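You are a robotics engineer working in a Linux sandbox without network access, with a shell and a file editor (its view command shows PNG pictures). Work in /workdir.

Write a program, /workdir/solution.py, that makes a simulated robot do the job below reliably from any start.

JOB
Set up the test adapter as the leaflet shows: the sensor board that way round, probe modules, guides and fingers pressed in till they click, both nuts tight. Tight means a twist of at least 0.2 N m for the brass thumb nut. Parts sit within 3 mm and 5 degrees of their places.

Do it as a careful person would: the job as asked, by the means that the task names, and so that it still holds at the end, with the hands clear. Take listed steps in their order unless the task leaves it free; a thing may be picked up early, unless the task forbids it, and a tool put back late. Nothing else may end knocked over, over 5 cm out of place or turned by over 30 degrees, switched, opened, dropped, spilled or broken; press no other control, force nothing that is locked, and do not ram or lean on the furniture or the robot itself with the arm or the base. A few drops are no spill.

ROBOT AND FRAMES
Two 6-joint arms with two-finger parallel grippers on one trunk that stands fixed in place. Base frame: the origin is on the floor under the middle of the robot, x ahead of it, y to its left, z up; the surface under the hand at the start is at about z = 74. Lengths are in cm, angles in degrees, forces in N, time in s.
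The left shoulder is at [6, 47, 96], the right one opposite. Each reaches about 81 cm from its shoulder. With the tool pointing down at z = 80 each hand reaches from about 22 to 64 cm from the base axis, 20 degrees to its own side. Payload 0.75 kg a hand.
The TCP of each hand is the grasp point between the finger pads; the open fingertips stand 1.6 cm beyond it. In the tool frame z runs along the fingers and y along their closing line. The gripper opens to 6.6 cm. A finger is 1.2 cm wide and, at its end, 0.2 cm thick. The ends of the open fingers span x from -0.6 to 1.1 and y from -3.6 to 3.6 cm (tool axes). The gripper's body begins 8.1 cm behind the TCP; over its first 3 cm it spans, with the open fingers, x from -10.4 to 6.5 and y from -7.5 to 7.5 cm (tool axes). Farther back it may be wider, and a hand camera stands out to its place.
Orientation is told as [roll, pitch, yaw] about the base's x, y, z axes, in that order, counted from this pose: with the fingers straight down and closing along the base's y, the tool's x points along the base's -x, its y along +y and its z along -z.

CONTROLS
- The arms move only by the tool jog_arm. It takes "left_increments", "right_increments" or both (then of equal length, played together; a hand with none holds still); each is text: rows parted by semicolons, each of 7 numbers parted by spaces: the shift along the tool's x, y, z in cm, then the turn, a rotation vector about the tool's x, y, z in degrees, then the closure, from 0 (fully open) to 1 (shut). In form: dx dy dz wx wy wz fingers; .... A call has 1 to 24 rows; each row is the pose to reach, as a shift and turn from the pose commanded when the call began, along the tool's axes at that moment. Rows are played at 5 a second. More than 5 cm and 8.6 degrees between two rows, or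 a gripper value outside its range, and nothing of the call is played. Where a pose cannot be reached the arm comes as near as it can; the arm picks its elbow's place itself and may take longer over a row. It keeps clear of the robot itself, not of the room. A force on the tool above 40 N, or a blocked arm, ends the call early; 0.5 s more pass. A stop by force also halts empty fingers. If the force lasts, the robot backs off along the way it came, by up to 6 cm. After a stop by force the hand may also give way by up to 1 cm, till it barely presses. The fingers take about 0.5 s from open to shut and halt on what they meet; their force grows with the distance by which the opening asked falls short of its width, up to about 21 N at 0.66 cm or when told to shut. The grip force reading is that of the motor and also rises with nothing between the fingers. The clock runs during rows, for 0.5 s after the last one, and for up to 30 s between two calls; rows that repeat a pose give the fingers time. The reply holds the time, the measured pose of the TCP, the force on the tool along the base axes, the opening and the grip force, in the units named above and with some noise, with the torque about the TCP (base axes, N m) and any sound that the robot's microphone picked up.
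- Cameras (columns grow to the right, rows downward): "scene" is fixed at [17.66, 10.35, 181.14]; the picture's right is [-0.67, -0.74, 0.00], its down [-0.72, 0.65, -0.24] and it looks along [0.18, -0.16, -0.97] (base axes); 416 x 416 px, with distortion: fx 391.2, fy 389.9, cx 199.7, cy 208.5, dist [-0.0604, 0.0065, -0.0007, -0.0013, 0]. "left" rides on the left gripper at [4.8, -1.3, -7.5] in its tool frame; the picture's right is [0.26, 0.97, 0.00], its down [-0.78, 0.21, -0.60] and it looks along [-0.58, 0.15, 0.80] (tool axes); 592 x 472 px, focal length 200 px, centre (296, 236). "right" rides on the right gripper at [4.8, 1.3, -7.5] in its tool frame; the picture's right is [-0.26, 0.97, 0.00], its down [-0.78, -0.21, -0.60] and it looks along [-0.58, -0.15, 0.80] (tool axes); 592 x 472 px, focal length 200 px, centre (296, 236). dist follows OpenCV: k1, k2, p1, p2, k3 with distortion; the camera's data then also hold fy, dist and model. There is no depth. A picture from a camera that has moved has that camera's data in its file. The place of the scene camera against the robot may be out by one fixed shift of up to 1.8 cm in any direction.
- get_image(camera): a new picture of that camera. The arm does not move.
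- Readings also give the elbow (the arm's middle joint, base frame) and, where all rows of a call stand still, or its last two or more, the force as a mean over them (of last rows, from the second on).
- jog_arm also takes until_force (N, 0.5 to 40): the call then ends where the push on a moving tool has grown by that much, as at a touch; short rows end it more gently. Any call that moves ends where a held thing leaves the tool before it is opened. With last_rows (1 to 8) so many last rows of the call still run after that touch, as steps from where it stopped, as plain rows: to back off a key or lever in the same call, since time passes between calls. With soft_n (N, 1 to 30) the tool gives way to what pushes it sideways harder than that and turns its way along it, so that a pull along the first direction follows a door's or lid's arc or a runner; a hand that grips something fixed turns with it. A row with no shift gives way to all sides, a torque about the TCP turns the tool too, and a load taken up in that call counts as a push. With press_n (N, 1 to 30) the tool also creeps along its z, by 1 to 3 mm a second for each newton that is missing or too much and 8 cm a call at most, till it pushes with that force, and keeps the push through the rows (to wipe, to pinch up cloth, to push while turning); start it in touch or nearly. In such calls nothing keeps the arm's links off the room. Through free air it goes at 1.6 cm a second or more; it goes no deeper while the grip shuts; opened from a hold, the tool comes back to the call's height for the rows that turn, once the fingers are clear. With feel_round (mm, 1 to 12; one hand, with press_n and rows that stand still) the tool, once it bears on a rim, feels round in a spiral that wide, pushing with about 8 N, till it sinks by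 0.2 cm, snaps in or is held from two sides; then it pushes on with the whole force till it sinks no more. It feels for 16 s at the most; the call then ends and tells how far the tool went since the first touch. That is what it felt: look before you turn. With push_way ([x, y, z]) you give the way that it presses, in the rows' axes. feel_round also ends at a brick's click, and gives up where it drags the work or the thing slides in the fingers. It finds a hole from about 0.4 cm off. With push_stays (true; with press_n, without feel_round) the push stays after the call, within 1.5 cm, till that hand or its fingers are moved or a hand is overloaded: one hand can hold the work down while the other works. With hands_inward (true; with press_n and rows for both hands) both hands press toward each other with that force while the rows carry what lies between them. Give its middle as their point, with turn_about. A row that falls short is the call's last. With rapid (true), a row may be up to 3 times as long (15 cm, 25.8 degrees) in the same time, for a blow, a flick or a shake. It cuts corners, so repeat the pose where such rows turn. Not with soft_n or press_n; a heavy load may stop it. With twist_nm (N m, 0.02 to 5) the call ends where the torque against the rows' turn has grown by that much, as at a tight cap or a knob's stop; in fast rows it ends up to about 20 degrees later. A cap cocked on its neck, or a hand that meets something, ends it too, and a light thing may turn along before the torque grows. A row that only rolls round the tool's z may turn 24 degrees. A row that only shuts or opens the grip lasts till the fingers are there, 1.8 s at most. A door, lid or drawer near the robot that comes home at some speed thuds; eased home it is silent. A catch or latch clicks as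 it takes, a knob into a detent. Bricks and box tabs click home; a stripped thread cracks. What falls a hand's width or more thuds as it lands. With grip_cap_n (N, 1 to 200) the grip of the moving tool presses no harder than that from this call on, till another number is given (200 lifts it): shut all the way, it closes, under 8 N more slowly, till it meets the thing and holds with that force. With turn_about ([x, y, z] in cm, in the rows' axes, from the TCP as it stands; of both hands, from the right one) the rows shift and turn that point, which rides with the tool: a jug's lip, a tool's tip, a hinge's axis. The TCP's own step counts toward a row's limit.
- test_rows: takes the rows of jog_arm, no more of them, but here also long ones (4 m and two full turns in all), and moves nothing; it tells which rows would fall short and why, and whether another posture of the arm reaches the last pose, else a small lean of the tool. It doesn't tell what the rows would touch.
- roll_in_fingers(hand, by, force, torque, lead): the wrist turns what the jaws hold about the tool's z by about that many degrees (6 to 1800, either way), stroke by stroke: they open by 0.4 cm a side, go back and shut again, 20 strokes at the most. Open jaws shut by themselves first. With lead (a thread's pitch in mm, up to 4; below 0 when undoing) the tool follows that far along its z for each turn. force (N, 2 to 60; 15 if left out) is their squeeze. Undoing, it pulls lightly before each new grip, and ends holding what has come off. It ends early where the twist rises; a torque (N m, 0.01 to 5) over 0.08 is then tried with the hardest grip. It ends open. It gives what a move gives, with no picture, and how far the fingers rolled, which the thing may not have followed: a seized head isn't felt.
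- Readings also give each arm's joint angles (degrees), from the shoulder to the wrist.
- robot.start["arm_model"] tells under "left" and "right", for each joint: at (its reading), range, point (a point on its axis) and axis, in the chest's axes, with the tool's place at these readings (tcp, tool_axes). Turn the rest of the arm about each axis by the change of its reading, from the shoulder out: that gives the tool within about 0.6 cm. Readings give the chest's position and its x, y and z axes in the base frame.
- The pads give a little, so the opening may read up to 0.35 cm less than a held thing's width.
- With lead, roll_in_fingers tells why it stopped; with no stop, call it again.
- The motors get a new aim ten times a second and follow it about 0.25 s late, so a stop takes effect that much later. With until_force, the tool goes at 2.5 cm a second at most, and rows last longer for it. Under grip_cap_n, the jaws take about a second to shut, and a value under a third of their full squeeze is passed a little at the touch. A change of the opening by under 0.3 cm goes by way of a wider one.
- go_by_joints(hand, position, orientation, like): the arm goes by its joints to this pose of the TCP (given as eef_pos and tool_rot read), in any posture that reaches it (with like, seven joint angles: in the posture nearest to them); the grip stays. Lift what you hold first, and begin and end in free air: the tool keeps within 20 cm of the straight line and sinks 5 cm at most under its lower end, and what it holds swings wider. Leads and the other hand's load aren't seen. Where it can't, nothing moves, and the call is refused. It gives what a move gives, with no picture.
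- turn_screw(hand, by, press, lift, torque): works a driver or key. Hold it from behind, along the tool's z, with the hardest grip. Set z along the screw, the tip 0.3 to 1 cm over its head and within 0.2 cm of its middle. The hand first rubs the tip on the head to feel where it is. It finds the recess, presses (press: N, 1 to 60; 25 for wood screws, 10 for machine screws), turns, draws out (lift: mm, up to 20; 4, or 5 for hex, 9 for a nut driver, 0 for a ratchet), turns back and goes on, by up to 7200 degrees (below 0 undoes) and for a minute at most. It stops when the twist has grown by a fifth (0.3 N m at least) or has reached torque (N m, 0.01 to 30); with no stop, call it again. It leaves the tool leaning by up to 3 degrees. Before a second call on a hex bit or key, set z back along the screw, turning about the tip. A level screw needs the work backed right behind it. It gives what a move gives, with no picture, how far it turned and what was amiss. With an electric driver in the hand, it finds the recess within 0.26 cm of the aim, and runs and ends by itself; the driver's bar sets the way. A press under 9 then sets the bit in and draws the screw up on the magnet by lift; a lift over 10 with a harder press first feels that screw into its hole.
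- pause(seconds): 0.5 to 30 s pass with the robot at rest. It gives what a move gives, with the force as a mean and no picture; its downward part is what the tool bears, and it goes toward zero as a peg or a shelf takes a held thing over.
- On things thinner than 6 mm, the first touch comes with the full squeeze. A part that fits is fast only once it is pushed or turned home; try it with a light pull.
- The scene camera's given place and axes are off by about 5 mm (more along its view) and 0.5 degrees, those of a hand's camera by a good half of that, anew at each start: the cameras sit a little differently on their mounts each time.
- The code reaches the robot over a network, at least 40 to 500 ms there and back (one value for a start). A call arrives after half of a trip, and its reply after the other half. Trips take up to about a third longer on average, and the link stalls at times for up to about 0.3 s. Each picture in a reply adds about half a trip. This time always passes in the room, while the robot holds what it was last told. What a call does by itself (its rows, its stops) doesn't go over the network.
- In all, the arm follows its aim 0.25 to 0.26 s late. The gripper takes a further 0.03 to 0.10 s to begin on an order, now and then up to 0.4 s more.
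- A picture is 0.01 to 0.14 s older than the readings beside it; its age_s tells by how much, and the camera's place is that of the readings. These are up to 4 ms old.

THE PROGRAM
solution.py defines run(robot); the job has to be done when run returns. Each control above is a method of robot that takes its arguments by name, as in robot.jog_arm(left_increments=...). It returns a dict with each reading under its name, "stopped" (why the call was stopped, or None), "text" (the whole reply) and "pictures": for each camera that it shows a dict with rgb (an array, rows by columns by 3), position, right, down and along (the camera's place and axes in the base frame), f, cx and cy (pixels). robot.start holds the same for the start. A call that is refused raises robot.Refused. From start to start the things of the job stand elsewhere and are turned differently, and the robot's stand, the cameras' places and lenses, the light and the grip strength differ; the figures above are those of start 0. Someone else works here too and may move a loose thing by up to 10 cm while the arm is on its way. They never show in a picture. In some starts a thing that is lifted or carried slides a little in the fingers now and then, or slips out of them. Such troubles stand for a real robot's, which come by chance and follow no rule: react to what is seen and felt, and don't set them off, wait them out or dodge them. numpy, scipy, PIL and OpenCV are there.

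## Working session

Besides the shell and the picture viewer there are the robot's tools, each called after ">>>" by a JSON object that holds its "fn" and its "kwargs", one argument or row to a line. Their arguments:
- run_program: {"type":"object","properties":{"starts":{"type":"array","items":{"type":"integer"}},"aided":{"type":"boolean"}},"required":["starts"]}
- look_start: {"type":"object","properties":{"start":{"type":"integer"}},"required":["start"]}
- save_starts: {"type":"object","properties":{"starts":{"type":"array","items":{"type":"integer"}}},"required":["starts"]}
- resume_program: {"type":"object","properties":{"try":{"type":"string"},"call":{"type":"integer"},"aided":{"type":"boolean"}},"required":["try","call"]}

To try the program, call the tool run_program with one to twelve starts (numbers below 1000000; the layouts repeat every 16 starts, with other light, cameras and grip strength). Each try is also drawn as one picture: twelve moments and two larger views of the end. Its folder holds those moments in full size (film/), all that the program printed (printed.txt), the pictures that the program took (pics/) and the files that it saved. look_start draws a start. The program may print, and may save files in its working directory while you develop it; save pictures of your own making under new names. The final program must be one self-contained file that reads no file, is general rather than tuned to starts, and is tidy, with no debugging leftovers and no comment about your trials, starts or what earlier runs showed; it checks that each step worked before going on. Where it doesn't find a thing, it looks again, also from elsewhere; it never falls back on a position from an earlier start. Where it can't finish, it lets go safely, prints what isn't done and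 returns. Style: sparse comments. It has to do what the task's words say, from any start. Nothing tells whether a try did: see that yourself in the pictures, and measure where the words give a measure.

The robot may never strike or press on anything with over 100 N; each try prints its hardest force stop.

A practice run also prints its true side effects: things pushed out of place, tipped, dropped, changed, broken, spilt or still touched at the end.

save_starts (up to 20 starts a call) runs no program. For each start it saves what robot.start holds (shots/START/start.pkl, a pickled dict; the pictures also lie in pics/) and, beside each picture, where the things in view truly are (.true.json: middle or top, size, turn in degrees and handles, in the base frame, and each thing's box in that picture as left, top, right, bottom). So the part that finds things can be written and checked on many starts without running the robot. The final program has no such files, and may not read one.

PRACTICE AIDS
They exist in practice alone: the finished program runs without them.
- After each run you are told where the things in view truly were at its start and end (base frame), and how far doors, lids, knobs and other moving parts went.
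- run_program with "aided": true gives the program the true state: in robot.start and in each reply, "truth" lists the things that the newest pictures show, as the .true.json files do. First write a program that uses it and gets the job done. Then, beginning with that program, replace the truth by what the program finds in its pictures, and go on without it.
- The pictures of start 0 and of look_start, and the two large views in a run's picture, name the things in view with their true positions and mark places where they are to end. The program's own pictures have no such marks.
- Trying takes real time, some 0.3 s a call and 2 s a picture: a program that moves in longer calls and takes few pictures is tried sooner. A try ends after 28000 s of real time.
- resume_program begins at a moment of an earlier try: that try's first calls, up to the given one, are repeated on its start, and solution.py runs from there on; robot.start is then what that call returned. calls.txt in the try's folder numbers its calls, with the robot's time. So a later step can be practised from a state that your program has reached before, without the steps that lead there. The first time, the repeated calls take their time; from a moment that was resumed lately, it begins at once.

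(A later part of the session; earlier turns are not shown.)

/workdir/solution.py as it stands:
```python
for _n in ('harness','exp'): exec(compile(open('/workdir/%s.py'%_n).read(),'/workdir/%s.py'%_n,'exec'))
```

View /workdir/v/a.png

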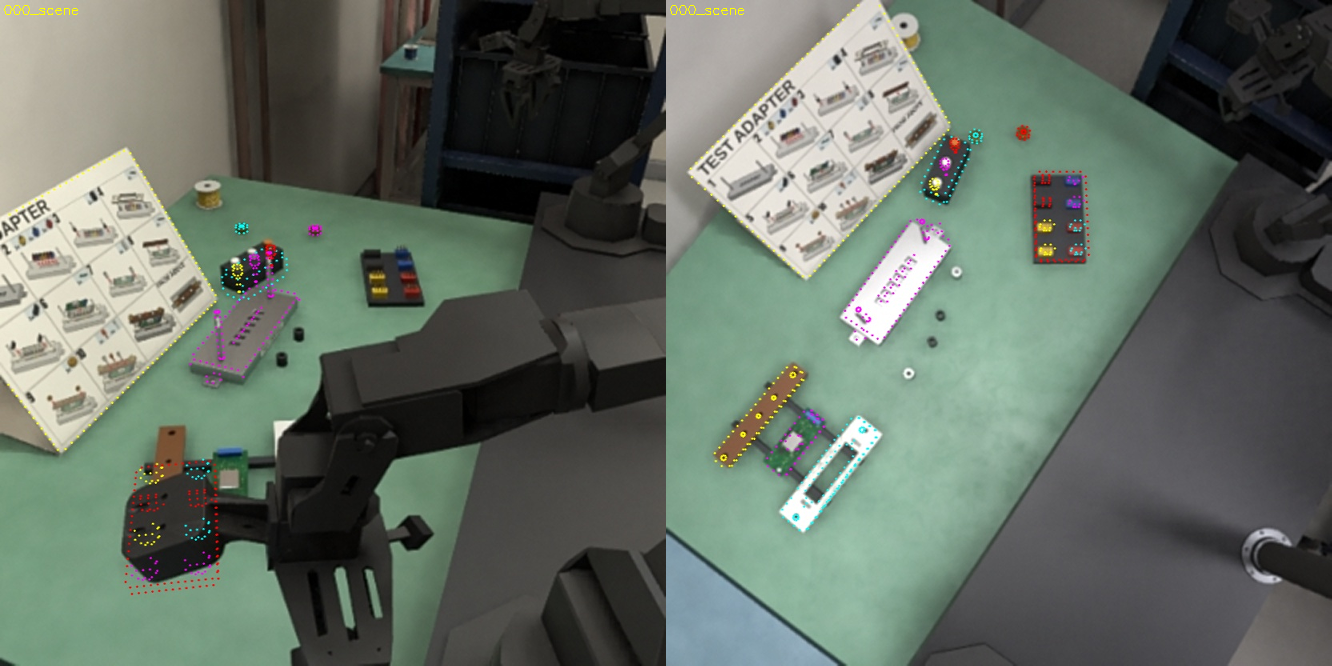

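```bash
cd /workdir && ls && wc -l src/*.py && cat exp.py && cat build.py
```

```text
aims.py
build.py
calib.py
collect.py
crops.py
dev.py
e1.py
e10.py
e11.py
e12.py
e13.py
e14.py
e15.py
e16.py
e17.py
e18.py
e2.py
e3.py
e4.py
e5.py
e6.py
e7.py
e8.py
e9.py
ed.py
exp.py
exp_mod1.py
expbase.py
fric.pkl
harness.py
kdata.pkl
kin.py
ld.py
mod.sh
mont.py
o.sh
ortho.py
pics
pics.py
probe_lib.py
refit.py
replay.py
rig0.pkl
runs
scenes.pkl
sec.sh
seen.py
shots
sm.sh
solution.py
solution_046.py
solution_dev.py
spots.py
src
src_035
src_038
src_039
src_041
src_043
src_050
src_052
src_old
start0
t1.py
t10.py
t11.py
t12.py
t13.py
t14.py
t15.py
t16.py
t17.py
t18.py
t19.py
t2.py
t20.py
t21.py
t22.py
t23.py
t24.py
t25.py
t26.py
t27.py
t28.py
t29.py
t3.py
t30.py
t31.py
t32.py
t33.py
t34.py
t35.py
t36.py
t37.py
t38.py
t39.py
t4.py
t40.py
t41.py
t42.py
t43.py
t44.py
t45.py
t46.py
t47.py
t48.py
t49.py
t5.py
t50.py
t51.py
t52.py
t53.py
t54.py
t55.py
t56.py
t57.py
t58.py
t59.py
t6.py
t7.py
t8.py
t9.py
v
   145 src/a_geom.py
   290 src/b_vision.py
   124 src/b_wcolour.py
   341 src/c_arm.py
    87 src/d_parts.py
   280 src/e_plan.py
   341 src/f_bench.py
   267 src/g_hands.py
   395 src/h_job.py
  2270 total
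ATTEMPTS=9
def run(robot):
    seed=int(abs(robot.start['right_eef_pos'][0])*1000+abs(robot.start['left_eef_pos'][1])*100)
    kinds=[(GUIDE,TALL_SLEEVE,NUT),(BAR,NUT,WHITE_PIN,ORANGE_PIN),(BOARD,TALL_SLEEVE,WHITE_PIN,ORANGE_PIN)][seed%3]
    dropping(.6,seed,kinds); drive(robot,go_on=True)
"""python3 build.py [out]: concatenates src/*.py without dbg lines"""
import glob,sys,re
text=''.join(open(f).read() for f in sorted(glob.glob('/workdir/src/*.py')))
text=''.join(l for l in text.splitlines(True) if not l.lstrip().startswith('dbg('))
assert not re.search(r'\b(dbg|snap|say|truth)\(',text)
compile(text,'solution.py','exec')
open(sys.argv[1] if len(sys.argv)>1 else '/workdir/solution.py','w').write(text)
print(len(text.splitlines()),'lines')
```

```bash
cd /workdir && cat src/f_bench.py
```

```text
# ---------------------------------------------------------- finding the parts

WORK_AREA = ((53.0, -5.0), (28.0, 52.0))
ASIDE = frame((24, -56, 100), leaning(-25, 5))
BASE_VIEWS = (((-6.5, -10, 16), 30, 15), ((-4.5, -4, 14), 0, 35), ((-1.5, -12, 12), 80, 30))
SWEEP = ((48, -11), (48, 6), (50, -30), (66, -36), (50, 26), (34, -22), (34, -2), (34, 20), (64, 22), (45, -48))
TOPS = {TRAY: 1.2, STAND: 4.2, BASE: 0.0, CARRIER: PLATE, BOARD: 0.16, BAR: BRIDGE}
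ALONE = [('mat', rim((0, 0), np.full(2, 4.0), 1.0), 4.0)]
TIPPED = np.array([0.6, 0.6, 1.0, 7.0, 12.0, 4.0])
GROUND = dict.fromkeys((CARRIER, BOARD, BAR), TABLE + 1.2)


def colour_match(view, thing, pose):
    """How well the picture shows a thing's own colour at that pose."""
    colour, points, _ = thing.rest.spots[0]
    points = apply(pose @ inv(thing.rest.pose), points)
    points = points[view.sees(view.project(points))]
    return tint(view, colour, points[None])[0] if len(points) else 0.0


class Bench:
    """Keeps track of the things on the table, looks for them, and leads the hands clear of them."""

    def __init__(self, robot):
        self.robot, self.things, self.heard, self.misses = robot, [], [], []
        self.arms = [Arm(robot, side, self.heard) for side in ('left', 'right')]
        self.hold = self.active = self.rig = self.scene = None
        self.scene_shift = np.zeros(3)

    def every(self, kind):
        return [thing for thing in self.things if thing.kind is kind]

    def placed(self, *skip):
        skip += (self.hold.thing,) if self.hold else ()
        return [(thing.kind.shape, thing.pose) for thing in self.things
                if thing not in skip and not thing.astray and not (thing.holder and thing.holder.astray)]

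    def in_view(self, *skip):
        return self.placed(*skip) + ([(self.hold.thing.kind.shape, self.hold.place)] if self.hold else [])

    def go(self, arm, T):
        """Travels to T at the lowest height that keeps the hand and its load clear."""
        if self.active not in (None, arm):
            self.go(self.active, sided(self.active.side, ASIDE))
        self.active = arm
        if arm.lost:
            arm.regain()
        room, hold = Room(self.placed()), self.hold
        parts = [TIP_CORNERS] + ([apply(hold.pose, skin(hold.thing.kind.shape)[::5])] if hold else [])
        hang = max(pose[2, 3] - apply(pose, np.vstack(parts))[:, 2].min() for pose in (arm.pose, T))

        def leeway(q):
            pose = forward(arm.side, q + arm.errors[:6])
            fingers, body = room.clearance(arm.side, pose, arm.width)
            return min(fingers, body - 0.3, room.distance(hold.thing.kind.shape, pose @ hold.pose) if hold else 1.0)

        wanted = min(1.0, leeway(arm.q) - 0.1, leeway(arm.joints(T)) - 0.1)
        close = norm(gap(arm.pose, T)[:2]) < 3 and norm(gap(arm.pose, T)[3:]) < 20
        best = -np.inf, None
        for floor in (0.0, 81.0, 83.5, 86.0, 89.0, 94.0)[not close:]:
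            path = arm.way(T, floor + hang)
            least = min(leeway((a + b) / 2) for a, b in zip(path, path[1:]))
            least = min([least] + [leeway(q) for q in path])
            best = (least, path) if least > best[0] + 0.1 else best
            if least >= wanted:
                break
        dbg('go', arm.side, T[:3, 3], 'floor', floor, 'least %.2f wanted %.2f' % (best[0], wanted), len(path))
        if best[0] < min(wanted, 0.0) - 0.2:
            raise Halt('the %s hand has no free way' % arm.side)
        arm.follow(best[1])

    def widen(self, arm, width):
        """Sets the empty fingers to that width, higher up if something is in their way."""
        room = Room(self.placed())
        clear = [room.clearance(arm.side, arm.pose, w)[0] for w in np.linspace(arm.width, width, 8)]
        if min(clear) < min(0.25, clear[0] - 0.05):
            dbg('  widen higher', min(clear), clear[0])
            self.go(arm, shifted(arm.pose, max(88 - arm.pose[2, 3], 2) * UP))
        arm.fingers(width, 1)

    def overview(self):
        """A scene picture with both arms out of the way."""
        if self.active:
            self.go(self.active, sided(self.active.side, ASIDE))
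        self.active = None
        self.scene = View(self.robot.get_image(camera='scene')['pictures']['scene'])
        self.scene.pose = shifted(self.scene.pose, self.scene_shift)
        return self.scene

    def vantage(self, place, height=21.0):
        """Takes a hand camera over that place on the table; returns the arm, or None if it is out of reach."""
        for arm in sorted(self.arms, key=lambda a: norm(sided(a.side, frame(SHOULDER))[:2, 3] - place) - 8 * (a is self.active)):
            way = unit(np.r_[place - sided(arm.side, frame(SHOULDER))[:2, 3], 0])
            for tilt in (5, 12, 19, 26, 33):
                R = leaning(np.degrees(np.arctan2(way[1], way[0])), tilt)
                eye = np.r_[place, TABLE + height] - way * height * np.tan(np.radians(tilt + 17))
                T = frame(eye - R @ arm.nominal[:3, 3], R)
                if strain(arm, T) < 2.5 and min(Room(self.placed()).clearance(arm.side, T, OPEN)) > 1.5:
                    self.widen(arm, OPEN)
                    self.go(arm, T)
                    return arm
        return None

    def outlooks(self, places):
        for place in places:
            arm = self.vantage(np.array(place, float))
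            if arm:
                yield arm, arm.look(), (place, (14, 14))

    def supports(self, kind, area):
        """The levels on which a thing may lie in that area: height, part of the area, and what carries it."""
        levels = [(z, area, None) for z in {TABLE, GROUND.get(kind, TABLE)}]
        for thing in self.things:
            if thing.kind in TOPS and not thing.astray and kind not in (TRAY, STAND):
                outline = apply(thing.pose, skin(thing.kind.shape))[:, :2]
                low = np.maximum(outline.min(0), np.subtract(*area))
                high = np.minimum(outline.max(0), np.add(*area))
                if (high > low).all():
                    levels.append((thing.pose[2, 3] + TOPS[thing.kind], ((low + high) / 2, (high - low) / 2), thing))
        return levels

    def room_for(self, view, kind, pose, support):
        """Whether a thing could lie like that: on its support, in sight, and clear of the known things."""
        others, middle = self.placed(), apply(pose, skin(kind.shape).mean(0, keepdims=True))
        if support and (np.abs(apply(inv(support.pose), middle[0])) - skin(support.kind.shape).max(0))[:2].max() > 0.3:
            return False
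        return Room(others).distance(kind.shape, pose) > -0.35 and not any(
            norm(apply(T, skin(shape).mean(0)) - middle) < 1.25 or distance_to(shape, apply(inv(T), middle))[0] < 0.3
            or shape.hides(apply(inv(T), view.pose[:3, 3]), apply(inv(T), middle), 0)[0] for shape, T in others)

    def proposals(self, view, kind, area, rests, levels):
        """Where the colours fit a thing of that kind, best first: score, rest, pose and support."""
        found = []
        for rest in rests:
            yaws = np.arange(0, max(rest.span, 1), 6 if np.ptp(skin(kind.shape)) > 10 else 15)
            for z, part, support in levels:
                found += [(score, rest, level @ rest.pose, support) for score, level in hunt(view, rest.spots, part, z, yaws, 5)
                          if score > 0.55 and self.room_for(view, kind, level @ rest.pose, support)]
        return sorted(found, key=lambda option: -option[0])

    def postures(self, view, kind, proposals):
        """Proposals for a small thing that may have fallen: at each coloured blob, the ways to lie that match its outline."""
        eye, middle, blobs, found = view.pose[:3, 3], kind.paint[0][1].mean(0), [], []
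        for score, seen, pose, support in proposals:
            ray, floor, tried = apply(pose, middle) - eye, (pose @ inv(seen.pose))[2, 3], []
            if len(blobs) > 4 or any(on is support and norm(np.cross(unit(other), ray)) < 1.5 for other, on in blobs):
                continue
            blobs.append((ray, support))
            for rest in kind.rests:
                for yaw in range(0, max(rest.span, 1), 15):
                    T = frame(floor * UP, rz(yaw)) @ rest.pose
                    at = apply(T, middle)
                    match, T = cover(view, kind.paint, shifted(T, eye + ray * (at[2] - eye[2]) / ray[2] - at), 0.9)
                    tried.append((score + 0.6 * (match - 0.55), rest, T, support))
            tried.sort(key=lambda option: -option[0])
            firsts = [next(option for option in tried if option[1] is rest) for rest in kind.rests]
            found += [option for k, option in enumerate(tried) if (k < 3 or any(option is first for first in firsts))
                      and self.room_for(view, kind, option[2], support)]
        return sorted(found, key=lambda option: -option[0])

    def fit(self, arm, view, shape, pose, rest, own, others):
        """Fits a shape that lies near that pose; own is the doubt about it in its level frame."""
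        cov = self.rig.doubt(arm, pose) + np.linalg.inv(carried(spread(own), rest.pose))
        return locate(view, shape, pose, np.linalg.inv(cov), others)

    def spot(self, arm, view, kind, area, rests, levels):
        """The thing of that kind that colours and edges bear out best in a hand camera's view: merit, rest and pose."""
        best, found = (0.0, None, None), self.proposals(view, kind, area, rests, levels)
        for score, rest, pose, _ in self.postures(view, kind, found)[:10] if len(rests) > 1 else found[:7]:
            turn = 0.01 if not rest.span else 3 if kind in TOPS else 9
            fit = self.fit(arm, view, kind.shape, pose, rest, (0.35, 0.35, 0.05, 0.5, 0.5, turn), self.placed())
            if kind in TOPS and len(levels) > 1:
                tipped = fit
                for scale in (1.0, 0.6):
                    tipped = self.fit(arm, view, kind.shape, tipped.pose, rest, scale * TIPPED, self.placed())
                fit = tipped if tipped.share > fit.share + 0.07 else fit
            merit = score + fit.share - 0.15 * sum(r is rest and norm(gap(T, pose)[:2]) < 1.2 for r, T in self.misses)
            dbg('  cand', kind.name, kind.rests.index(rest), pose[:3, 3], 'yaw %.0f score %.2f share %.2f n %d' % (yaw_of(pose @ inv(rest.pose)), score, fit.share, fit.count))
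            if fit.share > 0.35 and fit.count > 5 and merit > best[0]:
                best = merit, rest, fit.pose
        dbg('  spot %.2f' % best[0], best[1] and (kind.rests.index(best[1]), apply(best[2], skin(kind.shape).mean(0))), snap('spot', view, [(kind.shape, best[2])] if best[1] else []), truth(self.robot, kind))
        return best

    def seek(self, arm, view, kind, area, rests, levels):
        """Looks for a thing in that view, and closer if in doubt; returns a margin (over 0 if sure), its rest and pose."""
        (merit, rest, pose), least = self.spot(arm, view, kind, area, rests, levels), 1.6
        if 1.15 < merit and (merit < least or len(rests) > 1):
            arm = self.vantage(pose[:2, 3], 24.0 if kind in TOPS else 17.0)
            if arm:
                area, least = (pose[:2, 3], (2.5, 2.5)), 1.48
                merit, rest, pose = self.spot(arm, arm.look(), kind, area, rests, [(z, area, on) for z, _, on in levels])
        return merit - least, rest, pose

    def shift(self, thing, pose):
        """Moves a thing in the record, with what it holds."""
        for other in self.things:
            if other.holder is thing:
                other.pose = pose @ inv(thing.pose) @ other.pose
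        thing.pose = pose

    def find(self, thing):
        """Looks for a thing that has gone astray: near its last place first, then all over the table."""
        kind, last = thing.kind, thing.pose[:2, 3]
        around = [last + step for step in ((0, 0), (-9, 0), (0, -10), (0, 10), (7, 0))]
        distinct = kind not in TOPS and kind.rests[0].spots[0][0] in HUES
        best, sure = (-0.3 * distinct, None, None), 0.0 if distinct or kind in TOPS else 0.24
        for places in (around, sorted(SWEEP, key=lambda place: norm(place - last))):
            for arm, view, area in self.outlooks(places):
                best = max(best, self.seek(arm, view, kind, area, kind.rests, self.supports(kind, area)), key=lambda f: f[0])
                if best[0] > sure:
                    break
            margin, rest, pose = best
            if rest and (distinct or margin > sure or places is not around):
                thing.rest, thing.astray, thing.fumbles = rest, False, thing.fumbles + 2 * (margin <= 0)
                return self.shift(thing, min((pose @ turn for turn in kind.turns[:1 if kind.round else 2]),
                                             key=lambda T: norm(between(thing.pose, T)[3:])))
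        raise Halt('the %s is nowhere to be seen' % kind.name)

    def sight(self, arm, thing):
        """Measures a thing, with its holder, from close by; marks it as astray if it isn't there."""
        view, main = arm.look(), thing.holder or thing
        shape, kids = Shape().add(main.kind.shape), [other for other in self.things if other.holder is main]
        for kid in kids:
            shape.add(kid.kind.shape, apply(inv(main.pose), kid.pose[:3, 3]))
        tip, turn = (0.12 if main.rest is main.kind.rests[0] else 2.0), (2.0 if main.kind in TOPS else 6.0)
        own = 0.6, 0.6, 0.04, tip, tip, turn if main.rest.span else 0.01
        own = 0.6 * TIPPED if main.kind in TOPS and lean_of(main.pose) > 1.5 else own
        fit = self.fit(arm, view, shape, main.pose, main.rest, own, self.placed(main, *kids))
        match = colour_match(view, thing, fit.pose @ inv(main.pose) @ thing.pose)
        dbg('sight', thing.kind.name, 'share %.2f n %d tint %.2f' % (fit.share, fit.count, match), between(main.pose, fit.pose), snap('sight', view, [(shape, fit.pose)]))
        if fit.share < (0.42 if main.kind in TOPS else 0.5) or (match < 0.2 and fit.share < 0.7 and not kids):
            main.astray = True
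            self.misses.append((main.rest, main.pose))
            raise Halt('the %s is not where it was' % main.kind.name)
        self.shift(main, fit.pose)
        if match < 0.2 and thing.holder:
            thing.astray, thing.holder = True, None
            raise Halt('the %s is not in its holder' % thing.kind.name)

    def calibrate(self, base):
        self.rig = Rig(self.arms, base)
        for arm in self.arms:
            known, good = self.rig.learn_mount(arm, self.robot.start['pictures'][arm.side]), 0
            for place, heading, tilt in BASE_VIEWS * 2:
                T = sided(arm.side, frame(place, leaning(heading, tilt)))
                self.go(arm, shifted(T, self.rig.base()[:3, 3]))
                picture = self.robot.get_image(camera=arm.side)['pictures'][arm.side]
                known = known or self.rig.learn_mount(arm, picture)
                good += self.rig.learn_base(arm, arm.view_of(picture), BASE.shape) is not None
                dbg('calib', arm.side, known, good, arm.errors, self.rig.state[24:])
                if good == len(BASE_VIEWS):
                    break
            if good < 2:
                raise Halt('the %s camera cannot make out the base plate' % arm.side)
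        self.scene_shift = (self.rig.base()[:3, 3] - base[:3, 3]) * [1, 1, 0]
        self.scene.pose = shifted(self.scene.pose, self.scene_shift)

    def add(self, kind, pose):
        thing = Thing(kind, pose if kind.round or len(kind.turns) < 2 or abs(yaw_of(pose)) < 90 else pose @ kind.turns[1])
        self.things.append(thing)
        dbg('found', kind.name, pose[:3, 3], '%.1f' % yaw_of(thing.pose))
        return thing

    def fill(self, view, holder, places, kinds, height):
        """Shares the kinds out among a holder's places by the colours seen there."""
        spots = apply(holder.pose, places[:, None] + patch((0, 0), (1.0, 1.0), height))
        match = np.array([tint(view, kind.rests[0].spots[0][0], spots) for kind in kinds])
        for k, i in zip(*linear_sum_assignment(-match)):
            self.things.append(Thing(kinds[k], holder.pose @ frame(places[i]), holder))
        dbg('fill', [(kinds[k].name[:3], i, '%.2f' % match[k, i]) for k, i in zip(*linear_sum_assignment(-match))])

    def survey(self):
        """Finds the base plate, calibrates the arms on it, and finds every part."""
        for arm in self.arms:
            self.go(arm, sided(arm.side, ASIDE))
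        for _ in range(3):
            found = self.proposals(self.overview(), BASE, WORK_AREA, BASE.rests, [(TABLE, WORK_AREA, None)])
            if found and found[0][0] > 0.9:
                break
        if not found:
            raise Halt('the base plate is nowhere to be seen')
        base = self.add(BASE, found[0][2])
        self.calibrate(base.pose)
        base.pose = self.rig.base()
        self.find_leaflet(base.pose)
        missing, hints = [TRAY, STAND, CARRIER, BOARD, BAR, NUT, NUT], []
        for kind in list(missing):
            found = self.proposals(self.scene, kind, WORK_AREA, kind.rests[:1], [(GROUND.get(kind, TABLE), WORK_AREA, None)])
            dbg('scene', kind.name, ['%.2f' % f[0] for f in found])
            if found and found[0][0] > 0.8:
                self.stock(self.scene, self.add(kind, found[0][2]))
                missing.remove(kind)
            elif found:
                hints.append(found[0][2][:2, 3])
        for kind in (SHORT_SLEEVE, TALL_SLEEVE):
            missing += 2 * [kind]
            hints += [pose[:2, 3] for _, pose in hunt(self.scene, kind.rests[0].spots + ALONE, WORK_AREA, TABLE, [0], 2)]
        dbg(snap('scene', self.scene, self.placed()), hints)
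        for arm, view, area in self.outlooks(
                place for place in hints + list(SWEEP) + list(np.add(SWEEP, (4, 7)))
                if min(norm(thing.pose[:2, 3] - place) for thing in self.things) > 1.5):
            kinds = list(dict.fromkeys(missing))
            while kinds:
                searches = {kind: (arm, view, kind, area, kind.rests[:1], [(GROUND.get(kind, TABLE), area, None)]) for kind in kinds}
                merits = {kind: self.spot(*search)[0] for kind, search in searches.items()}
                best = max(merits, key=merits.get)
                margin, _, pose = self.seek(*searches[best])
                if margin > 0:
                    self.stock(view, self.add(best, pose))
                    missing.remove(best)
                kinds = [kind for kind in kinds if merits[kind] > 1.15 and kind in missing and (margin > 0 or kind is not best)]
            if not missing:
                return self.find_rack()
        raise Halt('not found: ' + ', '.join(kind.name for kind in missing))

    def find_leaflet(self, base):
        """Notes the card that leans back behind the base plate."""
        behind, lean = (base[:2, 3] + (14, 0), (8, 25)), frame(turn=ry(32))
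        for score, level in hunt(self.scene, LEAFLET.rests[0].spots, behind, TABLE, np.arange(-30, 31, 4)):
            fit = locate(self.scene, LEAFLET.shape, level @ frame((1, 0, 0)) @ lean, carried(spread(0.6, 1.5, 0.05, 0.1, 2, 2), lean))
            dbg('leaflet %.2f %.2f' % (score, fit.share))
            if score > 0.7 or fit.share > 0.6:
                self.add(LEAFLET, fit.pose if fit.share > 0.6 else level @ lean)

    def find_rack(self):
        """Notes the black rails under the three plates, so that they aren't taken for a part later."""
        middle = np.mean([self.every(kind)[0].pose for kind in (CARRIER, BAR)], 0)
        level = frame(np.r_[middle[:2, 3], TABLE], rz(yaw_of(middle)))
        places = apply(level, corners((0,), np.arange(-1.8, 1.9, 0.15), (0,)))
        scores = likeness(self.scene, RACK.rests[0].spots, places, level[:3, :3])
        dbg('rack %.2f' % scores.max(), scores.argmax() * 0.15 - 1.8)
        if scores.max() > 0.55:
            self.add(RACK, frame(places[scores.argmax()], level[:3, :3]))

    def stock(self, view, thing):
        if thing.kind is TRAY:
            self.fill(view, thing, POCKETS, 2 * [RED, BLUE, YELLOW, GUIDE], 0.9)
        if thing.kind is STAND:
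            self.fill(view, thing, STANDS, [WHITE_PIN, WHITE_PIN, ORANGE_PIN], 1.2)
```

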